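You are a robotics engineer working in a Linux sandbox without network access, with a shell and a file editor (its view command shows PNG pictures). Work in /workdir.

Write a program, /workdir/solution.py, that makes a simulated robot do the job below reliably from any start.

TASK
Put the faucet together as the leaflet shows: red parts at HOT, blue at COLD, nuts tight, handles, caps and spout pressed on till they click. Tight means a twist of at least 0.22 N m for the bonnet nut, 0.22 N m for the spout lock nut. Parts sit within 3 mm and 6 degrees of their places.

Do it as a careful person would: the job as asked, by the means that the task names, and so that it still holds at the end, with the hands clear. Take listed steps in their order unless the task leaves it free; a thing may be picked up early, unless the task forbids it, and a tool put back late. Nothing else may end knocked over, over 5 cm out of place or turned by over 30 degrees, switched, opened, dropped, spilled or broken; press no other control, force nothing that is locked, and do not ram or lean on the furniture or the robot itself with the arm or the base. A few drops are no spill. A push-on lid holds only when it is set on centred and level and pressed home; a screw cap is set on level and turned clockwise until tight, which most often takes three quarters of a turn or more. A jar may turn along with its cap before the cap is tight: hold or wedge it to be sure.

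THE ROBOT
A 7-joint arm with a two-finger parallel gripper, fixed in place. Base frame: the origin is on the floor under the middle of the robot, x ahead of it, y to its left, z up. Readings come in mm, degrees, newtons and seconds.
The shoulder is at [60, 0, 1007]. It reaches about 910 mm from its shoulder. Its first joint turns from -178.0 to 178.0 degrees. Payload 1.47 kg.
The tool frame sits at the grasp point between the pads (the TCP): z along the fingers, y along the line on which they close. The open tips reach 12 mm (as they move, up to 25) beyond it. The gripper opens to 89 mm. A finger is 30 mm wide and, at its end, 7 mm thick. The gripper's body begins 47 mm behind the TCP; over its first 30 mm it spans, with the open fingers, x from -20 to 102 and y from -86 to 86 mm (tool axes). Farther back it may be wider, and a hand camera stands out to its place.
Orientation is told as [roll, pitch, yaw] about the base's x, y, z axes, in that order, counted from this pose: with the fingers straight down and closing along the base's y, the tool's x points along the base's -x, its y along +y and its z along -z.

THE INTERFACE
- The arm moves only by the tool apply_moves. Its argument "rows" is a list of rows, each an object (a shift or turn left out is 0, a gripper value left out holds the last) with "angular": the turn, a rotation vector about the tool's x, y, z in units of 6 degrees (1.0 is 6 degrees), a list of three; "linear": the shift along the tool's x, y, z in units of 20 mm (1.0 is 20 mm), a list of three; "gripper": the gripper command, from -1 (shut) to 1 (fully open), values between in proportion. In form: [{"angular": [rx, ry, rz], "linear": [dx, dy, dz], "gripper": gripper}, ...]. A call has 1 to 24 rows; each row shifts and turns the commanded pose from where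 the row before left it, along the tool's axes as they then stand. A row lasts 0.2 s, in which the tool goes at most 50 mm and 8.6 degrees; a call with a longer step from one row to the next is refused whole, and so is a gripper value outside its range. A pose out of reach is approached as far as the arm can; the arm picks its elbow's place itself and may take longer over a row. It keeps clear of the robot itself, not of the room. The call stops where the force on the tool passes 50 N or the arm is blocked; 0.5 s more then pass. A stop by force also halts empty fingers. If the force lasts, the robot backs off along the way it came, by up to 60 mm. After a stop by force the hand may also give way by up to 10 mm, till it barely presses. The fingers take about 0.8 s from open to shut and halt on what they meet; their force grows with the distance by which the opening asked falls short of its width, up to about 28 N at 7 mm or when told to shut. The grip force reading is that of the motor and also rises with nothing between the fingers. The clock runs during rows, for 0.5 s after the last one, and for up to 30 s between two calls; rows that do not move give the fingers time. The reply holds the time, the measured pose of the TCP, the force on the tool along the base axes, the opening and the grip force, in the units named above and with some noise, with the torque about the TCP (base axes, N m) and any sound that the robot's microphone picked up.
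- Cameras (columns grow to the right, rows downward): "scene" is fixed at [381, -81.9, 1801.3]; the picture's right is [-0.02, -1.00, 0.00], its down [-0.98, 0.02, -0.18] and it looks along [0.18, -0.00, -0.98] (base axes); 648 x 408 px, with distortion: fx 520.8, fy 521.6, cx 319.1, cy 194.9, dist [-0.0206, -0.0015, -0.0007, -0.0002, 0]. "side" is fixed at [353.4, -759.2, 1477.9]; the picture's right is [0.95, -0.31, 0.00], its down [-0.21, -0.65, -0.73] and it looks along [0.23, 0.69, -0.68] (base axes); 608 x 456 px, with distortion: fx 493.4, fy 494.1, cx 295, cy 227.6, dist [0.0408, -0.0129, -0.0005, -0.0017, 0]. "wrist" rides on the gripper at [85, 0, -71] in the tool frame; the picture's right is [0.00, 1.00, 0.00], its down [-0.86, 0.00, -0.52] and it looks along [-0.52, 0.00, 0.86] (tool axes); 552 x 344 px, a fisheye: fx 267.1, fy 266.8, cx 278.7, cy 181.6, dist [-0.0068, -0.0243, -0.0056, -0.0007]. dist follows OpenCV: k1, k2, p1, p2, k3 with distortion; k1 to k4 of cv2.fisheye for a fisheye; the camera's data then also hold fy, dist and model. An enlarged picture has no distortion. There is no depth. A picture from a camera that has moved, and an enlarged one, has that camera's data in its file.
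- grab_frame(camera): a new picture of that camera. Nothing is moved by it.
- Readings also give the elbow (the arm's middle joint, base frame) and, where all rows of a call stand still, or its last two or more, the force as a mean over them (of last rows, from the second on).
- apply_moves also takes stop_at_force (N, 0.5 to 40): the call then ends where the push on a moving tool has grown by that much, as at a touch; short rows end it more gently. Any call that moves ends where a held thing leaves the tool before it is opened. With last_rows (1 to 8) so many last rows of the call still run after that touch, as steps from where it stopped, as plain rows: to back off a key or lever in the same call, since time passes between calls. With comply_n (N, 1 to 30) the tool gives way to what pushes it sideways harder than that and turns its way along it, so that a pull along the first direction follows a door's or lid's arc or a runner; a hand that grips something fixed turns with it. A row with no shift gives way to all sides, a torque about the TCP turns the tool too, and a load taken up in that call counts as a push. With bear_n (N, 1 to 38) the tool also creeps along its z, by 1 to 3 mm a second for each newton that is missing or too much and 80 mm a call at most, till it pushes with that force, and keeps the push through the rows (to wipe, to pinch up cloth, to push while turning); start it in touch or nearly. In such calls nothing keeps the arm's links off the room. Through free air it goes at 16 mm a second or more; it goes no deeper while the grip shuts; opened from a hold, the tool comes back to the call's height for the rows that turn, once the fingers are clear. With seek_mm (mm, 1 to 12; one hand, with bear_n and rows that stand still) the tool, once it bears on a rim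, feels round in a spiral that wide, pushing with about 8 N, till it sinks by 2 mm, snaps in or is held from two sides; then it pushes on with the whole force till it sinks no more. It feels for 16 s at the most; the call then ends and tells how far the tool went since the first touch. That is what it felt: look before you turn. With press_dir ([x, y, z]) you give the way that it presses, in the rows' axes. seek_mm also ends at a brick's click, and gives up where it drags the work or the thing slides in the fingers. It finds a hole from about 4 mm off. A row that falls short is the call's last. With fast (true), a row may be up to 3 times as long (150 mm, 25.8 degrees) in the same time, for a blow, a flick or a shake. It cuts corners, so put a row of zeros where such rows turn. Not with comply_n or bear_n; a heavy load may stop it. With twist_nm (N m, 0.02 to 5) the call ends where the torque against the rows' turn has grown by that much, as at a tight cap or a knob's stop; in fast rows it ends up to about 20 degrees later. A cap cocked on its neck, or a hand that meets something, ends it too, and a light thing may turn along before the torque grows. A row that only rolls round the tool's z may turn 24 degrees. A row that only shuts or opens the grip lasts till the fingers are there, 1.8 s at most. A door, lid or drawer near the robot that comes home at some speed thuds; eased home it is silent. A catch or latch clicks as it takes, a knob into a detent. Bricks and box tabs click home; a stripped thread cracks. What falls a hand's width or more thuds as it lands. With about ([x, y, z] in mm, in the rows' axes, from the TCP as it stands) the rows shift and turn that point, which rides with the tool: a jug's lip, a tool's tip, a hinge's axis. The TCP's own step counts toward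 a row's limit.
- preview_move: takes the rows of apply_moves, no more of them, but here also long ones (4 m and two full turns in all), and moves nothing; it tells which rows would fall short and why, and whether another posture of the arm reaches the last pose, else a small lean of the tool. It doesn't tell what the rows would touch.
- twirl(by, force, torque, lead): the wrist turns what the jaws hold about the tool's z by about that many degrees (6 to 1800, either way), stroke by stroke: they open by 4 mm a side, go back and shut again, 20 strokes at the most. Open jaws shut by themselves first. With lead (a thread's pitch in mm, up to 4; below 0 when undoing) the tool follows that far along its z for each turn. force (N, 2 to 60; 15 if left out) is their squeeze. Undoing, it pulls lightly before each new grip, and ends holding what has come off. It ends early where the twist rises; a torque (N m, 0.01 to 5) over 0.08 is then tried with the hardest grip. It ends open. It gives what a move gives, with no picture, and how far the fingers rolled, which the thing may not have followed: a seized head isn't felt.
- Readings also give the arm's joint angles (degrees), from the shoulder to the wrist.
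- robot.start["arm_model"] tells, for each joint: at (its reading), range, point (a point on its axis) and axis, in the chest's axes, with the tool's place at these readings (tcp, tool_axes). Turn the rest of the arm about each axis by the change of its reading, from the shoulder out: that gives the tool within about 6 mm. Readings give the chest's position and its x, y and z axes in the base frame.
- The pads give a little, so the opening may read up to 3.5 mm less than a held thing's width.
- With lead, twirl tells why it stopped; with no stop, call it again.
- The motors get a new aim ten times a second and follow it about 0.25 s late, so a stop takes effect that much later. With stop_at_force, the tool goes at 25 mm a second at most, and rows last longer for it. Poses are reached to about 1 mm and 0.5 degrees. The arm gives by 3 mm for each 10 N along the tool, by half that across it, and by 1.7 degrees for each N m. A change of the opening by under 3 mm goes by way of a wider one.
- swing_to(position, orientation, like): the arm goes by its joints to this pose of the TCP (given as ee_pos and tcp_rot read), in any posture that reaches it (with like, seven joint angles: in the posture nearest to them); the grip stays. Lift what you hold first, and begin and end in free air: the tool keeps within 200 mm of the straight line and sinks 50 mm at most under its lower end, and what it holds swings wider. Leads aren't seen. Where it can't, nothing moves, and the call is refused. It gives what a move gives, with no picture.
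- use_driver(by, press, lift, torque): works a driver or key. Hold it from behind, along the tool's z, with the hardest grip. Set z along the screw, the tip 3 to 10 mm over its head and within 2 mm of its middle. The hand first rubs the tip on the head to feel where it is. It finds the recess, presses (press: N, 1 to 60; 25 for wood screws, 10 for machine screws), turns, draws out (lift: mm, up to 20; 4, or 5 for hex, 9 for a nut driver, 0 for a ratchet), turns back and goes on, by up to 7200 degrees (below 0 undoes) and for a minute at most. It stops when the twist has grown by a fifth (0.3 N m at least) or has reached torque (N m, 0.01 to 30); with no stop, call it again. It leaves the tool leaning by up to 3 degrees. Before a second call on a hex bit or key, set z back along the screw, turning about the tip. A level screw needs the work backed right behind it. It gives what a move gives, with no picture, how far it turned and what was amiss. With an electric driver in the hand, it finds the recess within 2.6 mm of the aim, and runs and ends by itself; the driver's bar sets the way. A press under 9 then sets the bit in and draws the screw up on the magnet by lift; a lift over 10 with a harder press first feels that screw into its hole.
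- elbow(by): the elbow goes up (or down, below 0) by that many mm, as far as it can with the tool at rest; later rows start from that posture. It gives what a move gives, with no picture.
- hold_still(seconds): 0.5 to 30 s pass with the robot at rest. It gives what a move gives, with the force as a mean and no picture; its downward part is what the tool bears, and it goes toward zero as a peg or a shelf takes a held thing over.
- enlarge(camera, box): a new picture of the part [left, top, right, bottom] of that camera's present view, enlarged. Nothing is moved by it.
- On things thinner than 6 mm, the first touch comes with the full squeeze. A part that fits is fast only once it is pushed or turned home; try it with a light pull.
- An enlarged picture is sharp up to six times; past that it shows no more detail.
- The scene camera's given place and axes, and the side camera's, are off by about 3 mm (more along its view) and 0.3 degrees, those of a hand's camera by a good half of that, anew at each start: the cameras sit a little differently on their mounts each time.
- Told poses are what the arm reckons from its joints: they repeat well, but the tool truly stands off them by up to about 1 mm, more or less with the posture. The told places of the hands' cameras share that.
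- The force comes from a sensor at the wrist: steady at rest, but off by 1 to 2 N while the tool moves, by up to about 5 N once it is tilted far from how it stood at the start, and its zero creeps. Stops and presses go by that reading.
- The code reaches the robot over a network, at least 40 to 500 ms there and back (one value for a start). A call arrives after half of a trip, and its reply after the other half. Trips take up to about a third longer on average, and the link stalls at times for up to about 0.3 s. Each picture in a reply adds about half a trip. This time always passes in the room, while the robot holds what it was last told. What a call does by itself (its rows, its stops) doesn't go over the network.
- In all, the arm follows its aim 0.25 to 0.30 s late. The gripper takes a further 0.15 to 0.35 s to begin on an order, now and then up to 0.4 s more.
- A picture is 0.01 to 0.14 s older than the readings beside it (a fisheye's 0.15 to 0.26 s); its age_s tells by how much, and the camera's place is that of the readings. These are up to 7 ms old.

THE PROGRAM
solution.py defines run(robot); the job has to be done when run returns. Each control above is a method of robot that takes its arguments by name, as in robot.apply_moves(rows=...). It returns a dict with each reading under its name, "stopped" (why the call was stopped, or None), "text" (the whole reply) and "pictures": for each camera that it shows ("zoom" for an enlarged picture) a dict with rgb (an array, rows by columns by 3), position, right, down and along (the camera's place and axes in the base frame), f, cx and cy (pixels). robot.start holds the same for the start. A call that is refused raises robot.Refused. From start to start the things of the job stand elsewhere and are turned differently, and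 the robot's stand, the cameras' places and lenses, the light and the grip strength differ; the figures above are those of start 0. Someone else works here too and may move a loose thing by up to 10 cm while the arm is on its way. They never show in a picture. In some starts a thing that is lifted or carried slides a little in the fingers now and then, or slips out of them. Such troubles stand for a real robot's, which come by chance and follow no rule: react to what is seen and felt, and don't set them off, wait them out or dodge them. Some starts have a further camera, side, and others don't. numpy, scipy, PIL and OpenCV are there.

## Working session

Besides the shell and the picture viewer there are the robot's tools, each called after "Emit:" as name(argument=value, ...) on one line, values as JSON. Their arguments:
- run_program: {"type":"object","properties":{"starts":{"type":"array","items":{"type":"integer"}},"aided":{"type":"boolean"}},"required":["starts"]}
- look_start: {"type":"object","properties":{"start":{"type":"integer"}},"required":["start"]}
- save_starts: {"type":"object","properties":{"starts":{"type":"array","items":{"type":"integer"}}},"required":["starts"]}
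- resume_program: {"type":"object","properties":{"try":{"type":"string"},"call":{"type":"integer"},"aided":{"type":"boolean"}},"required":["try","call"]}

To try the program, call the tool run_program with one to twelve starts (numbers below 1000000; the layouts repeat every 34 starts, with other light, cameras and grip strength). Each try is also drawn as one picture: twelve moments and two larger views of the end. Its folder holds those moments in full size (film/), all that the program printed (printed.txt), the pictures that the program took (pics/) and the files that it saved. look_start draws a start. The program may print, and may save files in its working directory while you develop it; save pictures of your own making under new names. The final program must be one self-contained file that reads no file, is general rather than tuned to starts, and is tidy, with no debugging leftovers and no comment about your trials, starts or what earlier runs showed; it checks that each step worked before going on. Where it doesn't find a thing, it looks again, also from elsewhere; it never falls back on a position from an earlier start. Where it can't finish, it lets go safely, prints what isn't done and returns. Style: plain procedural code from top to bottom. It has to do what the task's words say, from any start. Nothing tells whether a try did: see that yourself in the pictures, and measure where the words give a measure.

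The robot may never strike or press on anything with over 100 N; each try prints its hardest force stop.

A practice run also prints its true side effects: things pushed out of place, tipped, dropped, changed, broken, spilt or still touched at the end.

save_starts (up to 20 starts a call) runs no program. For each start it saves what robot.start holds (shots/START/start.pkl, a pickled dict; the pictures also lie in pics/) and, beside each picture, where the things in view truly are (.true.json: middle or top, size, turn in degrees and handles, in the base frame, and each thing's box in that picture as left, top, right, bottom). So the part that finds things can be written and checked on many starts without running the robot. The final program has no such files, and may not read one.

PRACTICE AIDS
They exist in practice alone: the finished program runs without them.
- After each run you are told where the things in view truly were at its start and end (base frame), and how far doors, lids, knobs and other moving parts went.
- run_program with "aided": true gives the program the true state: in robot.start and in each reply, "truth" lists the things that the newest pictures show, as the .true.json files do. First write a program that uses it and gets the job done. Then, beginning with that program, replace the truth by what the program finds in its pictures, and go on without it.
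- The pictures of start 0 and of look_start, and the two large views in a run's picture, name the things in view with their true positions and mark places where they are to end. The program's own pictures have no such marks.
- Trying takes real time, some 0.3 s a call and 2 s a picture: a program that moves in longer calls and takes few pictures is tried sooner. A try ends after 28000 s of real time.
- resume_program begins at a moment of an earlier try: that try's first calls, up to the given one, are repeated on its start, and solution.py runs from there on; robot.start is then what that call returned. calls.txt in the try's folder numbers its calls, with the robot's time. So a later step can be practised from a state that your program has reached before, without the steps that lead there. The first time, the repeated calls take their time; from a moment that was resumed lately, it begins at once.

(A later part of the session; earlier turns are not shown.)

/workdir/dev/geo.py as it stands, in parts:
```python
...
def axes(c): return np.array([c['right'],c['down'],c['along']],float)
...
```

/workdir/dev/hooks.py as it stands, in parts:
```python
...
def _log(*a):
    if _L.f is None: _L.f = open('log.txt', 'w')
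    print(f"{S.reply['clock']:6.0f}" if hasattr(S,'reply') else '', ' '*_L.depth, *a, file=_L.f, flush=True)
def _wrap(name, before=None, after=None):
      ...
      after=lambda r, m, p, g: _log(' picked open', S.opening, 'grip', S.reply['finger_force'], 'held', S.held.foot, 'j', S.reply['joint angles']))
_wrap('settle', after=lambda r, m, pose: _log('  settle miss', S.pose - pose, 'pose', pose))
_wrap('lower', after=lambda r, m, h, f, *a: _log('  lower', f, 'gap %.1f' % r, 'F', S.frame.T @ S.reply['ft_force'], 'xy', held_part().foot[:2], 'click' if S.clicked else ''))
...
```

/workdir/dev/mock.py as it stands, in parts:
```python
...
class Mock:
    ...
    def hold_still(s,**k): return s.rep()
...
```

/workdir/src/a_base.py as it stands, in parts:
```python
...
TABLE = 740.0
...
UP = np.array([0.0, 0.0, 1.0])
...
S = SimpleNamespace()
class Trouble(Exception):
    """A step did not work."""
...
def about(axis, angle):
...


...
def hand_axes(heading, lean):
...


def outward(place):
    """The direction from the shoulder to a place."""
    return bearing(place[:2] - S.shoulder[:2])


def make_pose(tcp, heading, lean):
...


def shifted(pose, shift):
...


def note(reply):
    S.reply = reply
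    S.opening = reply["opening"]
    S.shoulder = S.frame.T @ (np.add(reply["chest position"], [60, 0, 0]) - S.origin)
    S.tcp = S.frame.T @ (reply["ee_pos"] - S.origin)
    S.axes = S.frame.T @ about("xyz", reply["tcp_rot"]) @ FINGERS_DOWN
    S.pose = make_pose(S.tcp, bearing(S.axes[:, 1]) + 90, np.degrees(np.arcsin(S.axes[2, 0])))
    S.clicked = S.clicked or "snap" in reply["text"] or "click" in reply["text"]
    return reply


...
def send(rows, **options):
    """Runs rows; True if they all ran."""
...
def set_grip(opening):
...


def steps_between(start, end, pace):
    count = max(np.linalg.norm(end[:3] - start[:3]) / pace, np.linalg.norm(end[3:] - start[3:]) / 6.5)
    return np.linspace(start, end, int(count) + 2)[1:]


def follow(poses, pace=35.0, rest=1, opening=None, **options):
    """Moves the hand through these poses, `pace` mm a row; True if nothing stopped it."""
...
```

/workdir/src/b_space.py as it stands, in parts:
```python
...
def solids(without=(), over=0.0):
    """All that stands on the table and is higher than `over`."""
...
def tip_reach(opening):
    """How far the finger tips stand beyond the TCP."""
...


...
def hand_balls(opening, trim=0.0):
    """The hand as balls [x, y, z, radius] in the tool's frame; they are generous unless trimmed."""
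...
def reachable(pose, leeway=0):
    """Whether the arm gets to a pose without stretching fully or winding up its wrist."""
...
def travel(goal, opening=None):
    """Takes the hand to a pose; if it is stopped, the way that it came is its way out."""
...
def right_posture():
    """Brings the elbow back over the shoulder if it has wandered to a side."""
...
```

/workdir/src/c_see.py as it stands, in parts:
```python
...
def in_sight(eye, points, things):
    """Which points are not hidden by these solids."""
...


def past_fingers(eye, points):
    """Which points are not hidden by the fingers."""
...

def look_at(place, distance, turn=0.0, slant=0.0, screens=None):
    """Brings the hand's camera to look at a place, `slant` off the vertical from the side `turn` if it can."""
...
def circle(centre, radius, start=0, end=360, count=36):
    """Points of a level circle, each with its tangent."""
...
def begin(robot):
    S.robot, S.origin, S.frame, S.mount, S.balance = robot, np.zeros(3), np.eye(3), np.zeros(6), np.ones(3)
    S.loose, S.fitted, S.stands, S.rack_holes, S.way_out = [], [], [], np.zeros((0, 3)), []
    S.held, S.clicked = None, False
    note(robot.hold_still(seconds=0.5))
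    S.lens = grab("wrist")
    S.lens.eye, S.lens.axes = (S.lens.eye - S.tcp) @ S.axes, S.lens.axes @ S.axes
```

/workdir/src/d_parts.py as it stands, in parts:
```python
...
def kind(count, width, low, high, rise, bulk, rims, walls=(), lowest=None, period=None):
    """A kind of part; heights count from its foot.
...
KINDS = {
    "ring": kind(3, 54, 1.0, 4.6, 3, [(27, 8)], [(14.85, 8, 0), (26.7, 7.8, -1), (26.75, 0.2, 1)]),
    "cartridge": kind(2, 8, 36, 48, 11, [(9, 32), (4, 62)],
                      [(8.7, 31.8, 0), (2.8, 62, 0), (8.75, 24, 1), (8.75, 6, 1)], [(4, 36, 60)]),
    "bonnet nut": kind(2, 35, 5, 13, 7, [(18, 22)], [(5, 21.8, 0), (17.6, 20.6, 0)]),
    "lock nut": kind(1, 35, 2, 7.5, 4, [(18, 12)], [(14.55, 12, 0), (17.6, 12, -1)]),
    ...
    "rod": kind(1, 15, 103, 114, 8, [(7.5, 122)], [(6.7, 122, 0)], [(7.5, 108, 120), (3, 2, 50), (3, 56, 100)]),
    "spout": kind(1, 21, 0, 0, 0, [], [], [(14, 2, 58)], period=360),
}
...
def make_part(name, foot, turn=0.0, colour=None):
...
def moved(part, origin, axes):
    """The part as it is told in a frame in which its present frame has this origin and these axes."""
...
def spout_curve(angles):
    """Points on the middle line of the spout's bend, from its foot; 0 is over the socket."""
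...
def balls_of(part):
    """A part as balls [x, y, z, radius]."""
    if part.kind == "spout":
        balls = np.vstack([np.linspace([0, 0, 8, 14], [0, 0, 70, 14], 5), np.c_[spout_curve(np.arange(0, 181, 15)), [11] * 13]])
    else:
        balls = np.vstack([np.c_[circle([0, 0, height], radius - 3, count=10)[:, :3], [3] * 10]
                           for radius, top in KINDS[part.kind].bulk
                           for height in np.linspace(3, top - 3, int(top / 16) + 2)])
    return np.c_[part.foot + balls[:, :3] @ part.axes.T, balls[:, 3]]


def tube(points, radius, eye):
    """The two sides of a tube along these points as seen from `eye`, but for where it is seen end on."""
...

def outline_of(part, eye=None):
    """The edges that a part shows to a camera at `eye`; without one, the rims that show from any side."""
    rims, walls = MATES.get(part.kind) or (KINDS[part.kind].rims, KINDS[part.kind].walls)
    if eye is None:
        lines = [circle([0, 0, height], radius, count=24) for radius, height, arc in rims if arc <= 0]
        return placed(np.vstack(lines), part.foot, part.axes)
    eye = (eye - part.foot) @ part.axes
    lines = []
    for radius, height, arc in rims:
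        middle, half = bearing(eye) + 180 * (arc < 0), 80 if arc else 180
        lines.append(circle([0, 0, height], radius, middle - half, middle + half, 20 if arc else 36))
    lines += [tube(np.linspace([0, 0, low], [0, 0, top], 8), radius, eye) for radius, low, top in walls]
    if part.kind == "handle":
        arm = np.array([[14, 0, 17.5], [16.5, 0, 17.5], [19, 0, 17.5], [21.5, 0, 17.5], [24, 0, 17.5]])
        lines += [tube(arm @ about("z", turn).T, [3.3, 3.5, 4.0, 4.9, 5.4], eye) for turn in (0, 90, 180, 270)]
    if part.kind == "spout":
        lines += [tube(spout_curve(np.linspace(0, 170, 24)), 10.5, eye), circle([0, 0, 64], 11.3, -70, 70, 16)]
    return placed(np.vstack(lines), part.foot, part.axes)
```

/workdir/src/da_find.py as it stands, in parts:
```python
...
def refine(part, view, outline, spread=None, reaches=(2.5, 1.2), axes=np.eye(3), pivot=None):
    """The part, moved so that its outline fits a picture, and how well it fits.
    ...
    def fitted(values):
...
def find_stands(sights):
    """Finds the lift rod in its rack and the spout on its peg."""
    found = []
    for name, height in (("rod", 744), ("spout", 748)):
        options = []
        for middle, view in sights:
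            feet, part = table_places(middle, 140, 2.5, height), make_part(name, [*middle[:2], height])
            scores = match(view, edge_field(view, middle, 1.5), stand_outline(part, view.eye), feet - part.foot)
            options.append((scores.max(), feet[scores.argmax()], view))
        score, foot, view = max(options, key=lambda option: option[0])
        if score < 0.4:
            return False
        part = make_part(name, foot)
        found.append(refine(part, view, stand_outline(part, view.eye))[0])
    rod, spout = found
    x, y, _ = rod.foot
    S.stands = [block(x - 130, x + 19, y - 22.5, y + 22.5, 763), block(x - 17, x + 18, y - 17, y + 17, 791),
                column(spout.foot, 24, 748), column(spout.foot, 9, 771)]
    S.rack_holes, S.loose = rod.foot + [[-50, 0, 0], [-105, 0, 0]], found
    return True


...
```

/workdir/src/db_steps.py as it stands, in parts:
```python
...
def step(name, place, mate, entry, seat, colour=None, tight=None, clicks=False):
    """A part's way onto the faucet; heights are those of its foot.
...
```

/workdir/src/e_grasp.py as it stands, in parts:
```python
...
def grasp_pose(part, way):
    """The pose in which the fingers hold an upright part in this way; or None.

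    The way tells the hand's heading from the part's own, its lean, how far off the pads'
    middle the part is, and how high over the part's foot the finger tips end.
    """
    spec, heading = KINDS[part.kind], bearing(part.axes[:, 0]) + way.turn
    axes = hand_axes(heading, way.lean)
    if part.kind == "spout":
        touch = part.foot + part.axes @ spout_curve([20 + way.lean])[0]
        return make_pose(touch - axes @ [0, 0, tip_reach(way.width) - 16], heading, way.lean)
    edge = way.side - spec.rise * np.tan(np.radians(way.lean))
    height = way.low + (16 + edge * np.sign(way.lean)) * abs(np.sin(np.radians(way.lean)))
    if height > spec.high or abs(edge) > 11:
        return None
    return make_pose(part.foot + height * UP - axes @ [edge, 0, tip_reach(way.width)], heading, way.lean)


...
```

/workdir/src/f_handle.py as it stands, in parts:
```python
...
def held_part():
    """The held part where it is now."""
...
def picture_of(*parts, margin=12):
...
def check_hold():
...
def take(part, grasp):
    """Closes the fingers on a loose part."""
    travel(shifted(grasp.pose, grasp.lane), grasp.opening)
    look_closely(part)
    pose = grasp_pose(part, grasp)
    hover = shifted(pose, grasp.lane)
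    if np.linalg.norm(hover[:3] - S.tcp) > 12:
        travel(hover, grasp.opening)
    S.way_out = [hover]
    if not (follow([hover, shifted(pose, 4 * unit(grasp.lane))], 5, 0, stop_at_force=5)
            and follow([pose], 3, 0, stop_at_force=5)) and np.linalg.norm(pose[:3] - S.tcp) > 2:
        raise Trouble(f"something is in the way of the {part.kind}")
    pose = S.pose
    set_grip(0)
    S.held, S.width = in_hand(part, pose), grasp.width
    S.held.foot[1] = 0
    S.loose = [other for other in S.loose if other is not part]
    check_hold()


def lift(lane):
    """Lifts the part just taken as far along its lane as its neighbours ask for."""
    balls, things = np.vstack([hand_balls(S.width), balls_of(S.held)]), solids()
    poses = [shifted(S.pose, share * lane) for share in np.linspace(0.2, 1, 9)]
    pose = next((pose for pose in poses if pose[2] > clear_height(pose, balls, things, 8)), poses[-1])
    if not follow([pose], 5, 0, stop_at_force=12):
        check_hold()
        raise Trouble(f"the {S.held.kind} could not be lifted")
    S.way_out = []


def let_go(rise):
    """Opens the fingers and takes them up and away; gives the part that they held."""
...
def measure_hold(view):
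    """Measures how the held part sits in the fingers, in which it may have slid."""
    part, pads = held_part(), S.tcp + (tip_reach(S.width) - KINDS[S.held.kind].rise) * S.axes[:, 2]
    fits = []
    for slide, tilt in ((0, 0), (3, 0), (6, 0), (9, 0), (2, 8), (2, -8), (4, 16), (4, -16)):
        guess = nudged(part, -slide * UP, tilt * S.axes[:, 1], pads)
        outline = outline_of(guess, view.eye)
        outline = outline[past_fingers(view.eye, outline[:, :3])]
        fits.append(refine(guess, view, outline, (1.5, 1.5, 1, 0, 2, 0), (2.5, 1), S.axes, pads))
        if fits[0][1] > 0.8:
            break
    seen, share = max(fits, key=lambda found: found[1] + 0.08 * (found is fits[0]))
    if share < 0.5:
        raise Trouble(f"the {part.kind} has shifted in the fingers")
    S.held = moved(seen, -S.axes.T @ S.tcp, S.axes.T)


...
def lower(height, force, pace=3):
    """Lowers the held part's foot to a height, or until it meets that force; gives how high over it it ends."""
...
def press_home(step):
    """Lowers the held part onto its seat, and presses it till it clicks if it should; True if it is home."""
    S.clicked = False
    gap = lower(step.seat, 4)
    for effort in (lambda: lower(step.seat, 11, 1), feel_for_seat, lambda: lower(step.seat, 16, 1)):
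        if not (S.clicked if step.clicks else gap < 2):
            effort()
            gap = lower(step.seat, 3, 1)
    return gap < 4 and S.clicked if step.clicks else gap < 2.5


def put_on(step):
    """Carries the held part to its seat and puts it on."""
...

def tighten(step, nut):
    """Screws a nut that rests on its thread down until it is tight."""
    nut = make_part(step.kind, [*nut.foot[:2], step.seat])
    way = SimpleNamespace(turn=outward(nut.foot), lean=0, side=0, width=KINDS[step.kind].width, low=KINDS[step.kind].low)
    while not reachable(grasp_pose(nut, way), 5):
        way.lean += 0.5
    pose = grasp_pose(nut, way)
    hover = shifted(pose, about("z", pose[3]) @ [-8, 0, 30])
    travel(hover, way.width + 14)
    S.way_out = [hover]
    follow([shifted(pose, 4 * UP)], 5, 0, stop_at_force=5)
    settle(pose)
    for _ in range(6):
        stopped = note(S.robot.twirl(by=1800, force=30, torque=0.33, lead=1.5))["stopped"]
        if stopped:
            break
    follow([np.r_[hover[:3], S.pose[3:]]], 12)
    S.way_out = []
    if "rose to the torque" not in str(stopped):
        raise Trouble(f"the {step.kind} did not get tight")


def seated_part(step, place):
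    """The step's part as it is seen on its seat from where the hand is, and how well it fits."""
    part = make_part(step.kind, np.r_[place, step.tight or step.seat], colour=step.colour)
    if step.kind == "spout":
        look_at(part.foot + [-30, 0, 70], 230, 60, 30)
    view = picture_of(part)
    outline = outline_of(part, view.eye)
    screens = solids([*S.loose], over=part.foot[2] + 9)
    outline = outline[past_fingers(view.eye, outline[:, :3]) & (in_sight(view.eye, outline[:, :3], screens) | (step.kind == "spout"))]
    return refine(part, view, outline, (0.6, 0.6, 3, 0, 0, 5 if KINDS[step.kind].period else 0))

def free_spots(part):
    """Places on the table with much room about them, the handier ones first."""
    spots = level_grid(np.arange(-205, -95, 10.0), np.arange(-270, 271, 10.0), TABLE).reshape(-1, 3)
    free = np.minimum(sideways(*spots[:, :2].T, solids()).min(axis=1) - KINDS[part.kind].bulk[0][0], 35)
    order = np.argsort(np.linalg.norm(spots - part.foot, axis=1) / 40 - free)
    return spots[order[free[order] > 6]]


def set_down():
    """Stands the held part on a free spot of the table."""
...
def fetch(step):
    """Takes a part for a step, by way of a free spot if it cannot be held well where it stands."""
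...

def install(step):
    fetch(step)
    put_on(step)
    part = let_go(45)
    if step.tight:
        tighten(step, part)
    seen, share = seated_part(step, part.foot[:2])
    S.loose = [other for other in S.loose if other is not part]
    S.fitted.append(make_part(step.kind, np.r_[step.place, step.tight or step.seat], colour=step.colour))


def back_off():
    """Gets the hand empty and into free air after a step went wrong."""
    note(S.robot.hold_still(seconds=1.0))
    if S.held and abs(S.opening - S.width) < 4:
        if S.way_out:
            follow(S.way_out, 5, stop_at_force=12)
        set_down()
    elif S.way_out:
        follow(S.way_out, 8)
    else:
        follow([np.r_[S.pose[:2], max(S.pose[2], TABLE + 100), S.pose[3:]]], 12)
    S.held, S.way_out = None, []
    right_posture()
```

View /workdir/pics/m.png

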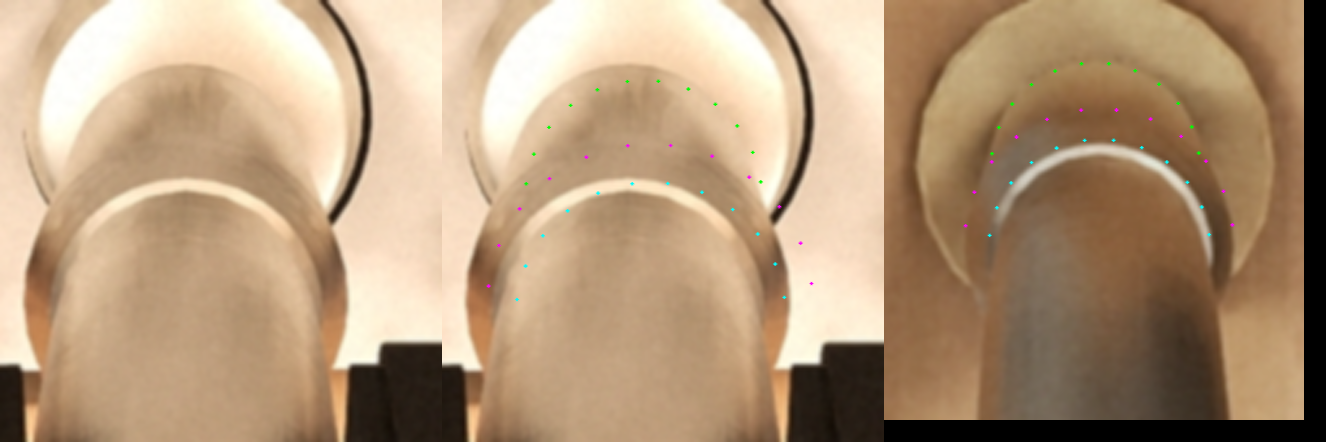

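```bash
cd /workdir; for r in 022_start4 022_start1 020_start13 019_start13 $(ls runs | grep -E '^0(18|20)' | grep -v start13); do echo $r; grep -h 'deck' runs/$r/log.txt | sed 's/.*mount//'; grep measure_hold runs/$r/log.txt | sed -E 's/.*measure_hold ([a-z ]+) at .* d \[ *([-0-9.]+) +([-0-9.]+) +([-0-9.]+) *\].*/\1:\2,\3,\4/' | tr '\n' ' '; echo; done
```

```text
022_start4
 [-0.34, -0.24, 1.81, -0.22, 0.22, 0.12]
ring:-0.2,-1.5,0.1 ring:-0.4,-1.5,-0. ring:0.2,-1.6,0.3 cartridge:-0.5,-1.4,-0.5 cartridge:-0.8,-1.9,0.2 bonnet nut:-1.1,-1.7,-0.1 bonnet nut:-1.,-1.5,-0. lock nut:0.3,-1.5,0.2 lock nut:-0.3,-1.3,-0.7 lock nut:-0.8,-0.,-0.3 lock nut:0.3,-0.,0.4 lock nut:0.2,-1.4,-0.9 lock nut:0.1,-1.5,-0.8 lock nut:0.4,-1.4,-0.1 lock nut:-1.2,-0.7,-0.4 bell:-1.1,-1.3,-0. bell:0.1,-1.7,0.5 collar:0.5,0.2,0.5 handle:0.4,-0.5,0.4 handle:-0.4,-1.7,-0.2 cap:-0.1,-1.4,0. cap:0.7,-1.3,0.1 rod:-0.6,-1.7,-0.1 
022_start1
 [1.52, 0.37, -1.35, 0.13, -0.12, 0.06]
ring:-0.6,0.3,0.9 ring:-1.7,0.9,0.2 ring:-0.3,0.1,0.9 cartridge:0.1,0.5,0.2 cartridge:-2.3,0.7,0.8 bonnet nut:-0.4,0.1,0.3 bonnet nut:-1.6,0.8,0.4 lock nut:-0.3,-0.3,0.3 
020_start13
 [-1.72, 0.05, -0.64, -0.1, 0.02, 0.16]
ring:0.1,-0.9,0.5 ring:-0.5,-0.4,0.3 ring:-1.,-0.1,0.2 cartridge:0.2,-1.1,-0.2 cartridge:0.,0.,-0.1 bonnet nut:-0.7,-0.8,0. bonnet nut:-0.2,1.3,0.3 lock nut:-0.4,-0.3,0.6 bell:-0.4,-1.9,1. bell:0.,-0.5,0.1 collar:0.2,-1.9,1.2 handle:0.1,-1.6,0.3 
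019_start13
 [-1.62, 0.11, -0.59, -0.08, -0.01, 0.13]
ring:-0.7,-0.5,0.6 ring:-1.,-0.2,0.9 ring:-0.9,0.2,0.5 cartridge:0.2,-0.7,0.2 cartridge:0.1,-0.2,-0. bonnet nut:-0.3,-0.4,0.4 bonnet nut:-0.7,-0.,0.2 lock nut:-0.,-0.3,0.6 bell:-0.3,-1.7,0.8 
018_start0

018_start14

018_start18

018_start3

018_start5

018_start6

018_start7

020_start1
 [1.02, 0.54, -1.44, 0.19, -0.02, -0.01]
ring:-0.8,0.5,0.9 ring:-0.7,0.6,1.2 ring:-1.2,0.2,1.1 cartridge:-0.1,0.2,-0. cartridge:-2.2,1.,1.5 bonnet nut:-0.6,0.1,0.2 bonnet nut:-2.,0.7,0.1 grep: runs/018_start0/log.txt: No such file or directory
grep: runs/018_start0/log.txt: No such file or directory
grep: runs/018_start14/log.txt: No such file or directory
grep: runs/018_start14/log.txt: No such file or directory
grep: runs/018_start18/log.txt: No such file or directory
grep: runs/018_start18/log.txt: No such file or directory
grep: runs/018_start3/log.txt: No such file or directory
grep: runs/018_start3/log.txt: No such file or directory
grep: runs/018_start5/log.txt: No such file or directory
grep: runs/018_start5/log.txt: No such file or directory
grep: runs/018_start6/log.txt: No such file or directory
grep: runs/018_start6/log.txt: No such file or directory
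grep: runs/018_start7/log.txt: No such file or directory
grep: runs/018_start7/log.txt: No such file or directory
```

```bash
cd /workdir; python3 - <<'E'
def sub(p,a,b,n=1):
    s=open(p).read(); assert s.count(a)>=1,(p,a); open(p,'w').write(s.replace(a,b) if n==0 else s.replace(a,b,n))
sub('src/a_base.py','''    S.pose = make_pose(S.tcp,''','''    S.force = S.frame.T @ reply["ft_force"]
    S.pose = make_pose(S.tcp,''')
sub('src/a_base.py','''def steps_between''','''def nudge(shift, **options):
    """Shifts the hand by a few mm, however it is turned."""
    return send([{"linear": (S.axes.T @ shift / 20).tolist()}, {}, {}], **options)


def steps_between''')
sub('src/c_see.py','''    S.held, S.clicked = None, False''','''    S.held, S.clicked, S.off_centre, S.homes = None, False, [0.0], {}''')
sub('src/d_parts.py','''"spout": kind(1, 21, 0, 0, 0, [], [], [(14, 2, 58)], period=360),''','''"spout": kind(1, 21, 0, 0, 0, [], [(14, 0.2, 1), (14, 59.5, 1), (11, 64, 1)], [(14, 2, 58)], period=360),''')
sub('src/d_parts.py','''def outline_of(part, eye=None):''','''def outline_of(part, eye=None, held=False):''')
sub('src/d_parts.py','''    if part.kind == "spout":
        lines += [tube(spout_curve(np.linspace(0, 170, 24)), 10.5, eye), circle([0, 0, 64], 11.3, -70, 70, 16)]''','''    if part.kind == "spout" and not held:
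        lines.append(tube(spout_curve(np.linspace(0, 170, 36)), 10.5, eye))''')
sub('src/da_find.py','''    S.rack_holes, S.loose = rod.foot + [[-50, 0, 0], [-105, 0, 0]], found''','''    S.rack_holes, S.loose = rod.foot + [[-50, 0, 0], [-105, 0, 0]], found
    S.homes = {part.kind: part.foot for part in found}''')
sub('src/e_grasp.py','''    axes = hand_axes(heading, way.lean)
    if part.kind == "spout":''','''    axes, aside = hand_axes(heading, way.lean), np.median(S.off_centre)
    if part.kind == "spout":''')
sub('src/e_grasp.py','axes @ [0, 0, tip_reach(way.width) - 16]','axes @ [0, aside, tip_reach(way.width) - 16]')
sub('src/e_grasp.py','axes @ [edge, 0, tip_reach(way.width)]','axes @ [edge, aside, tip_reach(way.width)]')
p='src/f_handle.py'
sub(p,'''    pose = S.pose
    set_grip(0)''','''    pose, S.no_load = S.pose, S.force
    set_grip(0)''')
sub(p,'S.held.foot[1] = 0','S.held.foot[1] = np.median(S.off_centre)')
sub(p,'''def lift(lane):''','''def ease(height, force):
    """Moves the held part's foot up or down to a height in short steps that give way to a sideways push."""
    for _ in range(22):
        push, left = S.force - S.no_load, height - held_part().foot[2]
        binds = np.hypot(*push[:2]) > 2
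        if abs(left) < 1.5 or (abs(push[2]) > force and not binds) or S.clicked:
            break
        nudge(np.r_[np.clip(0.22 * push[:2], -1.5, 1.5), 0 if binds and abs(push[2]) > 5 else np.clip(left, -3, 3)])
        check_hold()


def lift(lane):''')
sub(p,'''    balls, things = np.vstack([hand_balls(S.width), balls_of(S.held)]), solids()
    poses = [shifted(S.pose, share * lane) for share in np.linspace(0.2, 1, 9)]
''','''    balls, things = np.vstack([hand_balls(S.width), balls_of(S.held)]), solids()
    poses = [shifted(S.pose, share * lane) for share in np.linspace(0.2, 1, 9)]
    S.clicked = False
    if S.held.kind == "spout" and S.held.axes[2] @ S.axes[2] < 2:
        ease(held_part().foot[2] + 20, 14)
''')
sub(p,''' and S.held.axes[2] @ S.axes[2] < 2:''',''' and held_part().axes[2, 2] > 0.98:''')
sub(p,'''        outline = outline_of(guess, view.eye)
        outline = outline[past''','''        outline = outline_of(guess, view.eye, held=True)
        outline = outline[past''')
sub(p,'''    seen, share = max(fits, key=lambda found: found[1] + 0.08 * (found is fits[0]))
    if share < 0.5:
        raise Trouble(f"the {part.kind} has shifted in the fingers")
    S.held = moved(seen, -S.axes.T @ S.tcp, S.axes.T)
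''','''    seen, share = max(fits, key=lambda found: max(found[1] + 0.15, 0.7) if found is fits[0] else found[1])
    if share < 0.45:
        raise Trouble(f"the {part.kind} has shifted in the fingers")
    S.held = moved(seen, -S.axes.T @ S.tcp, S.axes.T)
    S.off_centre.append(S.held.foot[1])
''')
sub(p,'''    for effort in (lambda: lower(step.seat, 11, 1), feel_for_seat, lambda: lower(step.seat, 16, 1)):
        if not (S.clicked if step.clicks else gap < 2):
            effort()
            gap = lower(step.seat, 3, 1)
    return gap < 4 and S.clicked if step.clicks else gap < 2.5
''','''    last_effort = (lambda: ease(step.seat - 4, 14)) if step.kind == "spout" else feel_for_seat
    for effort in (lambda: lower(step.seat, 11, 1), last_effort, feel_for_seat, lambda: lower(step.seat, 16, 1)):
        if S.reply["stopped"] and not (S.clicked if step.clicks else gap < 2):
            effort()
            gap = lower(step.seat, 3, 1)
    return gap < 4 and S.clicked if step.clicks else gap < 2.5
''')
sub(p,'''    last_effort = (lambda: ease(step.seat - 4, 14)) if step.kind == "spout" else feel_for_seat
    for effort in (lambda: lower(step.seat, 11, 1), last_effort, feel_for_seat, lambda: lower(step.seat, 16, 1)):
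        if S.reply["stopped"] and not (S.clicked if step.clicks else gap < 2):''','''    for effort in (lambda: lower(step.seat, 11, 1), lambda: ease(step.seat - 4, 12), feel_for_seat, lambda: lower(step.seat, 16, 1)):
        if gap > -4 and not (S.clicked if step.clicks else gap < 2):''')
s=open(p).read()
a=s.index('def tighten'); b=s.index('def free_spots')
s=s[:a]+'''def tighten(step, nut):
    """Screws a nut that rests on its thread down until it is tight."""
    nut = make_part(step.kind, [*nut.foot[:2], step.tight + 3])
    way = SimpleNamespace(turn=outward(nut.foot), lean=0, side=0, width=KINDS[step.kind].width, low=KINDS[step.kind].low)
    while not reachable(grasp_pose(nut, way), 5):
        way.lean += 0.5
    pose = grasp_pose(nut, way)
    travel(shifted(pose, about("z", pose[3]) @ [-8, 0, 36]), way.width + 14)
    follow([shifted(pose, 20 * UP), pose], 5, 0, stop_at_force=8)
    stopped = None
    for _ in range(6):
        if stopped is None and np.linalg.norm(pose[:3] - S.tcp) < 7:
            nudge((pose[2] - S.tcp[2]) * UP)
            stopped = note(S.robot.twirl(by=900, force=30, torque=0.33, lead=1.5))["stopped"]
    set_grip(way.width + 18)
    nudge(about("z", pose[3]) @ [-8, 0, 36], stop_at_force=12)
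    if "rose to the torque" not in str(stopped):
        raise Trouble(f"the {step.kind} did not get tight")


def seated_part(step, place, height):
    """The step's part as it is seen near its seat from where the hand is, and how well it fits."""
    part = make_part(step.kind, np.r_[place, height], colour=step.colour)
    view = picture_of(part)
    outline = outline_of(part, view.eye)
    screens = solids(S.loose + S.fitted[:-3], over=part.foot[2] + 33)
    outline = outline[past_fingers(view.eye, outline[:, :3]) & in_sight(view.eye, outline[:, :3], screens)]
    return refine(part, view, outline, (0.6, 0.6, 3, 0, 0, 5 if KINDS[step.kind].period else 0))


'''+s[b:]
a=s.index('def install'); 
s=s[:a]+'''def install(step):
    fetch(step)
    put_on(step)
    part = let_go(45)
    if step.tight:
        tighten(step, part)
    if step.kind == "spout":
        look_at(part.foot + [-30, 0, 70], 230, 60, 30)
    seen, share = seated_part(step, part.foot[:2], step.tight or step.seat)
    S.loose = [other for other in S.loose if other is not part]
    S.fitted.append(make_part(step.kind, np.r_[step.place, step.tight or step.seat], colour=step.colour))


def back_off():
    """Gets the hand empty and into free air after a step went wrong."""
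    note(S.robot.hold_still(seconds=1.0))
    if S.held and abs(S.opening - S.width) < 4:
        if S.way_out:
            follow(S.way_out, 5, stop_at_force=12)
        set_down()
    else:
        set_grip(max(S.opening, 20) + 6)
        follow(S.way_out or [np.r_[S.pose[:2], max(S.pose[2], TABLE + 100), S.pose[3:]]], 8, stop_at_force=15)
    S.held, S.way_out = None, []
    right_posture()
'''
s=s.replace("    screens = solids(S.loose + S.fitted[:-3], over=part.foot[2] + 33)\n","    screens = solids(S.loose, over=part.foot[2] + 33)\n")
open(p,'w').write(s)
sub('dev/hooks.py',"_wrap('settle'","_wrap('ease', after=lambda r, m, h, f: _log('  ease left %.1f' % (h - held_part().foot[2]), 'push', S.force - S.no_load))\n_wrap('settle'")
E
python3 dev/build.py hooks
```

```text
1378 lines
```

Emit:
run_program(starts=[1,4,9,10,11,12])

```text
start 1: the program ran to its end; ended at 981 s after 364 calls; force stops 0; side effects: none; picture: runs/025_start1/film.png
truly, at the start (base frame, mm): base ring middle [413.0, 325.0, 744.0], turned 40.0 degrees; base ring middle [521.0, 208.0, 744.0], turned -51.0 degrees; base ring middle [774.0, 96.0, 744.0], turned -7.0 degrees; red cartridge middle [455.0, 578.0, 771.0], turned -14.0 degrees; tall trim bell middle [340.0, 445.0, 757.0], turned -37.0 degrees; blue cartridge middle [505.0, 467.0, 771.0], turned -27.0 degrees; tall trim bell middle [659.0, 78.0, 757.0], turned 40.0 degrees; low spout collar middle [608.0, 234.0, 751.0], turned 43.0 degrees; lift rod middle [527.0, 569.0, 805.0], turned -45.0 degrees; bonnet nut middle [446.0, 251.0, 751.0], turned -32.0 degrees; cross handle middle [455.0, 401.0, 753.0], turned -43.0 degrees; red index cap middle [497.0, 325.0, 747.0], turned -69.0 degrees;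 bonnet nut middle [566.0, 149.0, 751.0], turned 166.0 degrees; cross handle middle [706.0, 159.0, 753.0], turned 93.0 degrees; blue index cap middle [647.0, 195.0, 747.0], turned -38.0 degrees; spout lock nut middle [559.0, 311.0, 746.0], turned -9.0 degrees
truly, at the end (base frame, mm): base ring middle [589.0, 421.0, 802.0], turned 36.0 degrees; base ring middle [661.0, 349.0, 802.0], turned -44.0 degrees; base ring middle [734.0, 278.0, 802.0], turned 8.0 degrees; red cartridge middle [589.0, 421.0, 829.0], turned -31.0 degrees; tall trim bell middle [589.0, 422.0, 823.0], turned -56.0 degrees; blue cartridge middle [733.0, 278.0, 829.0], turned 173.0 degrees; tall trim bell middle [734.0, 278.0, 823.0], turned -173.0 degrees; low spout collar middle [661.0, 350.0, 817.0], turned 51.0 degrees; lift rod middle [527.0, 569.0, 805.0], turned -45.0 degrees; bonnet nut middle [589.0, 422.0, 823.0], turned -45.0 degrees; cross handle middle [589.0, 422.0, 859.0], turned -48.0 degrees; red index cap middle [589.0, 422.0, 874.0], turned -67.0 degrees; bonnet nut middle [733.0, 278.0, 823.0], turned 18.0 degrees; cross handle middle [733.0, 278.0, 859.0], turned 45.0 degrees; blue index cap middle [648.0, 183.0, 748.0], turned 16.0 degrees; spout lock nut middle [661.0, 350.0, 812.0], turned -24.0 degrees
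blue cap at COLD: the cap is not in the fingers
blue cap at COLD: the cap is not in the fingers
blue cap at COLD: the cap is not in the fingers
blue cap at COLD: the cap is not in the fingers

start 4: the program ran to its end; ended at 931 s after 323 calls; force stops 0; side effects: none; picture: runs/025_start4/film.png
truly, at the start (base frame, mm): base ring middle [233.0, 319.0, 744.0], turned -168.0 degrees; base ring middle [436.0, 240.0, 744.0], turned 45.0 degrees; base ring middle [579.0, -8.0, 744.0], turned -89.0 degrees; red cartridge middle [388.0, 482.0, 771.0], turned 110.0 degrees; tall trim bell middle [179.0, 426.0, 757.0], turned 29.0 degrees; blue cartridge middle [293.0, 557.0, 771.0], turned 145.0 degrees; tall trim bell middle [509.0, 79.0, 757.0], turned -42.0 degrees; low spout collar middle [665.0, 233.0, 751.0], turned -16.0 degrees; lift rod middle [385.0, 569.0, 805.0], turned -45.0 degrees; bonnet nut middle [285.0, 255.0, 751.0], turned -146.0 degrees; cross handle middle [279.0, 392.0, 753.0], turned -37.0 degrees; red index cap middle [365.0, 306.0, 747.0], turned -50.0 degrees; bonnet nut middle [389.0, 169.0, 751.0], turned 46.0 degrees; cross handle middle [628.0, 72.0, 753.0], turned 155.0 degrees; blue index cap middle [498.0, 206.0, 747.0], turned 105.0 degrees; spout lock nut middle [351.0, 222.0, 746.0], turned -121.0 degrees
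truly, at the end (base frame, mm): base ring middle [520.0, 350.0, 802.0], turned 169.0 degrees; base ring middle [449.0, 422.0, 802.0], turned 60.0 degrees; base ring middle [592.0, 278.0, 802.0], turned -60.0 degrees; red cartridge middle [447.0, 422.0, 829.0], turned 102.0 degrees; tall trim bell middle [449.0, 422.0, 823.0], turned 3.0 degrees; blue cartridge middle [591.0, 278.0, 829.0], turned 104.0 degrees; tall trim bell middle [592.0, 278.0, 823.0], turned -24.0 degrees; low spout collar middle [519.0, 349.0, 817.0], turned 1.0 degrees; lift rod middle [547.0, 376.0, 813.0], turned -67.0 degrees; bonnet nut middle [448.0, 422.0, 823.0], turned -168.0 degrees; cross handle middle [448.0, 422.0, 859.0], turned -47.0 degrees; red index cap middle [448.0, 422.0, 874.0], turned -46.0 degrees; bonnet nut middle [592.0, 278.0, 823.0], turned 26.0 degrees; cross handle middle [591.0, 278.0, 859.0], turned 135.0 degrees; blue index cap middle [592.0, 278.0, 874.0], turned 108.0 degrees; spout lock nut middle [520.0, 350.0, 812.0], turned -134.0 degrees

start 9: the program ran to its end; ended at 770 s after 376 calls; force stops 1, the hardest at 50 N; side effects: none; picture: runs/025_start9/film.png
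truly, at the start (base frame, mm): base ring middle [484.0, 377.0, 744.0], turned -70.0 degrees; base ring middle [515.0, 202.0, 744.0], turned 71.0 degrees; base ring middle [743.0, 66.0, 744.0], turned -148.0 degrees; red cartridge middle [453.0, 572.0, 771.0], turned -102.0 degrees; tall trim bell middle [317.0, 406.0, 757.0], turned 120.0 degrees; blue cartridge middle [570.0, 337.0, 771.0], turned 126.0 degrees; tall trim bell middle [651.0, 94.0, 757.0], turned 169.0 degrees; low spout collar middle [632.0, 246.0, 751.0], turned 26.0 degrees; lift rod middle [527.0, 569.0, 805.0], turned -45.0 degrees; bonnet nut middle [386.0, 320.0, 751.0], turned 142.0 degrees; cross handle middle [421.0, 429.0, 753.0], turned -137.0 degrees; red index cap middle [427.0, 347.0, 747.0], turned -47.0 degrees; bonnet nut middle [580.0, 127.0, 751.0], turned -149.0 degrees; cross handle middle [714.0, 156.0, 753.0], turned -62.0 degrees; blue index cap middle [683.0, 212.0, 747.0], turned 23.0 degrees; spout lock nut middle [541.0, 288.0, 746.0], turned -109.0 degrees
truly, at the end (base frame, mm): base ring middle [589.0, 422.0, 802.0], turned -74.0 degrees; base ring middle [661.0, 350.0, 802.0], turned 15.0 degrees; base ring middle [733.0, 278.0, 802.0], turned -130.0 degrees; red cartridge middle [589.0, 421.0, 829.0], turned -119.0 degrees; tall trim bell middle [317.0, 406.0, 757.0], turned 120.0 degrees; blue cartridge middle [733.0, 278.0, 829.0], turned -20.0 degrees; tall trim bell middle [651.0, 94.0, 757.0], turned 169.0 degrees; low spout collar middle [632.0, 246.0, 751.0], turned 26.0 degrees; lift rod middle [527.0, 569.0, 805.0], turned -45.0 degrees; bonnet nut middle [589.0, 422.0, 823.0], turned 119.0 degrees; cross handle middle [421.0, 429.0, 753.0], turned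 -137.0 degrees; red index cap middle [427.0, 347.0, 747.0], turned -47.0 degrees; bonnet nut middle [733.0, 278.0, 823.0], turned 68.0 degrees; cross handle middle [709.0, 156.0, 753.0], turned -51.0 degrees; blue index cap middle [683.0, 212.0, 747.0], turned 23.0 degrees; spout lock nut middle [541.0, 288.0, 746.0], turned -109.0 degrees
ring on the middle post: the ring is not in the fingers
ring on the middle post: the ring has shifted in the fingers
ring at COLD: the arm was stopped on its way
lock nut on the middle post: the lock nut was not found
lock nut on the middle post: the lock nut was not found
lock nut on the middle post: the lock nut was not found
lock nut on the middle post: the lock nut was not found

start 10: the program ran to its end; ended at 948 s after 387 calls; force stops 3, the hardest at 67 N; side effects: none; picture: runs/025_start10/film.png
truly, at the start (base frame, mm): base ring middle [322.0, 264.0, 744.0], turned -45.0 degrees; base ring middle [459.0, 120.0, 744.0], turned -45.0 degrees; base ring middle [711.0, 13.0, 744.0], turned 32.0 degrees; red cartridge middle [264.0, 293.0, 771.0], turned 178.0 degrees; tall trim bell middle [238.0, 350.0, 757.0], turned 35.0 degrees; blue cartridge middle [417.0, 534.0, 771.0], turned -55.0 degrees; tall trim bell middle [611.0, -3.0, 757.0], turned -26.0 degrees; low spout collar middle [532.0, 167.0, 751.0], turned -120.0 degrees; lift rod middle [456.0, 499.0, 805.0], turned -45.0 degrees; bonnet nut middle [370.0, 195.0, 751.0], turned -106.0 degrees; cross handle middle [387.0, 319.0, 753.0], turned 43.0 degrees; red index cap middle [441.0, 246.0, 747.0], turned -9.0 degrees; bonnet nut middle [512.0, 59.0, 751.0], turned 177.0 degrees; cross handle middle [653.0, 76.0, 753.0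], turned -60.0 degrees; blue index cap middle [612.0, 130.0, 747.0], turned 65.0 degrees; spout lock nut middle [476.0, 206.0, 746.0], turned -43.0 degrees
truly, at the end (base frame, mm): base ring middle [519.0, 351.0, 802.0], turned -53.0 degrees; base ring middle [590.0, 280.0, 802.0], turned -34.0 degrees; base ring middle [663.0, 207.0, 802.0], turned 50.0 degrees; red cartridge middle [518.0, 351.0, 829.0], turned 160.0 degrees; tall trim bell middle [238.0, 350.0, 757.0], turned 35.0 degrees; blue cartridge middle [662.0, 207.0, 829.0], turned -93.0 degrees; tall trim bell middle [611.0, -3.0, 757.0], turned -26.0 degrees; low spout collar middle [532.0, 167.0, 751.0], turned -120.0 degrees; lift rod middle [456.0, 499.0, 805.0], turned -45.0 degrees; bonnet nut middle [519.0, 351.0, 823.0], turned -122.0 degrees; cross handle middle [387.0, 319.0, 753.0], turned 43.0 degrees; red index cap middle [441.0, 246.0, 747.0], turned -9.0 degrees; bonnet nut middle [662.0, 208.0, 823.0], turned 168.0 degrees; cross handle middle [755.0, 85.0, 753.0], turned -79.0 degrees; blue index cap middle [612.0, 130.0, 747.0], turned 65.0 degrees; spout lock nut middle [476.0, 206.0, 746.0], turned -43.0 degrees
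ring at COLD: the arm was stopped on its way
ring at COLD: the arm was stopped on its way
ring at COLD: the arm was stopped on its way
lock nut on the middle post: the lock nut was not found
lock nut on the middle post: the lock nut was not found
lock nut on the middle post: the lock nut was not found
lock nut on the middle post: the lock nut was not found

start 11: the program ran to its end; ended at 1211 s after 416 calls; force stops 0; side effects: faucet rod on the floor; picture: runs/025_start11/film.png
truly, at the start (base frame, mm): base ring middle [240.0, 261.0, 744.0], turned -39.0 degrees; base ring middle [358.0, 125.0, 744.0], turned -97.0 degrees; base ring middle [634.0, 23.0, 744.0], turned 133.0 degrees; red cartridge middle [332.0, 301.0, 771.0], turned -173.0 degrees; tall trim bell middle [178.0, 319.0, 757.0], turned -151.0 degrees; blue cartridge middle [249.0, 445.0, 771.0], turned 164.0 degrees; tall trim bell middle [486.0, 5.0, 757.0], turned -40.0 degrees; low spout collar middle [472.0, 178.0, 751.0], turned -52.0 degrees; lift rod middle [385.0, 499.0, 805.0], turned -45.0 degrees; bonnet nut middle [342.0, 221.0, 751.0], turned -61.0 degrees; cross handle middle [282.0, 360.0, 753.0], turned -119.0 degrees; red index cap middle [364.0, 329.0, 747.0], turned -10.0 degrees; bonnet nut middle [441.0, 83.0, 751.0], turned 95.0 degrees; cross handle middle [564.0, 70.0, 753.0], turned -48.0 degrees; blue index cap middle [520.0, 122.0, 747.0], turned -95.0 degrees; spout lock nut middle [406.0, 269.0, 746.0], turned -54.0 degrees
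truly, at the end (base frame, mm): base ring middle [448.0, 352.0, 802.0], turned -54.0 degrees; base ring middle [520.0, 280.0, 802.0], turned -89.0 degrees; base ring middle [592.0, 208.0, 802.0], turned 152.0 degrees; red cartridge middle [447.0, 351.0, 829.0], turned -180.0 degrees; tall trim bell middle [448.0, 352.0, 823.0], turned -179.0 degrees; blue cartridge middle [591.0, 208.0, 829.0], turned 119.0 degrees; tall trim bell middle [592.0, 208.0, 823.0], turned -20.0 degrees; low spout collar middle [519.0, 279.0, 817.0], turned -48.0 degrees; lift rod middle [478.0, -405.0, 6.0], turned 15.0 degrees; bonnet nut middle [448.0, 351.0, 823.0], turned -78.0 degrees; cross handle middle [448.0, 351.0, 859.0], turned -135.0 degrees; red index cap middle [448.0, 351.0, 874.0], turned -16.0 degrees; bonnet nut middle [592.0, 208.0, 823.0], turned 84.0 degrees; cross handle middle [592.0, 208.0, 859.0], turned -46.0 degrees; blue index cap middle [592.0, 208.0, 874.0], turned -88.0 degrees; spout lock nut middle [520.0, 279.0, 812.0], turned -67.0 degrees
rod in its hole: the rod did not go on
rod in its hole: the rod is not where it was
rod in its hole: the rod is not where it was
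rod in its hole: the rod is not where it was

start 12: the program ran to its end; ended at 785 s after 338 calls; force stops 2, the hardest at 68 N; side effects: none; picture: runs/025_start12/film.png
truly, at the start (base frame, mm): base ring middle [391.0, 452.0, 744.0], turned 123.0 degrees; base ring middle [495.0, 197.0, 744.0], turned -134.0 degrees; base ring middle [722.0, 46.0, 744.0], turned -147.0 degrees; red cartridge middle [410.0, 576.0, 771.0], turned 89.0 degrees; tall trim bell middle [318.0, 399.0, 757.0], turned -67.0 degrees; blue cartridge middle [430.0, 404.0, 771.0], turned 51.0 degrees; tall trim bell middle [606.0, 184.0, 757.0], turned 144.0 degrees; low spout collar middle [578.0, 273.0, 751.0], turned -56.0 degrees; lift rod middle [491.0, 605.0, 805.0], turned -45.0 degrees; bonnet nut middle [417.0, 328.0, 751.0], turned 169.0 degrees; cross handle middle [490.0, 508.0, 753.0], turned 21.0 degrees; red index cap middle [476.0, 379.0, 747.0], turned 145.0 degrees; bonnet nut middle [555.0, 132.0, 751.0], turned -93.0 degrees; cross handle middle [680.0, 122.0, 753.0], turned -24.0 degrees; blue index cap middle [629.0, 241.0, 747.0], turned -60.0 degrees; spout lock nut middle [525.0, 326.0, 746.0], turned 70.0 degrees
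truly, at the end (base frame, mm): base ring middle [555.0, 458.0, 802.0], turned 111.0 degrees; base ring middle [626.0, 386.0, 802.0], turned -124.0 degrees; base ring middle [698.0, 314.0, 802.0], turned 177.0 degrees; red cartridge middle [554.0, 457.0, 829.0], turned 73.0 degrees; tall trim bell middle [318.0, 399.0, 757.0], turned -67.0 degrees; blue cartridge middle [698.0, 314.0, 829.0], turned -76.0 degrees; tall trim bell middle [606.0, 184.0, 757.0], turned 144.0 degrees; low spout collar middle [578.0, 273.0, 751.0], turned -56.0 degrees; lift rod middle [491.0, 605.0, 805.0], turned -45.0 degrees; bonnet nut middle [554.0, 457.0, 823.0], turned 151.0 degrees; cross handle middle [490.0, 508.0, 753.0], turned 21.0 degrees; red index cap middle [476.0, 379.0, 747.0], turned 145.0 degrees; bonnet nut middle [698.0, 314.0, 823.0], turned 142.0 degrees; cross handle middle [680.0, 122.0, 753.0], turned -24.0 degrees; blue index cap middle [629.0, 241.0, 747.0], turned -60.0 degrees; spout lock nut middle [525.0, 326.0, 746.0], turned 70.0 degrees
ring at COLD: the arm was stopped on its way
red cartridge at HOT: the arm was stopped on its way
lock nut on the middle post: the lock nut was not found
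lock nut on the middle post: the lock nut was not found
lock nut on the middle post: the lock nut was not found
lock nut on the middle post: the lock nut was not found
```

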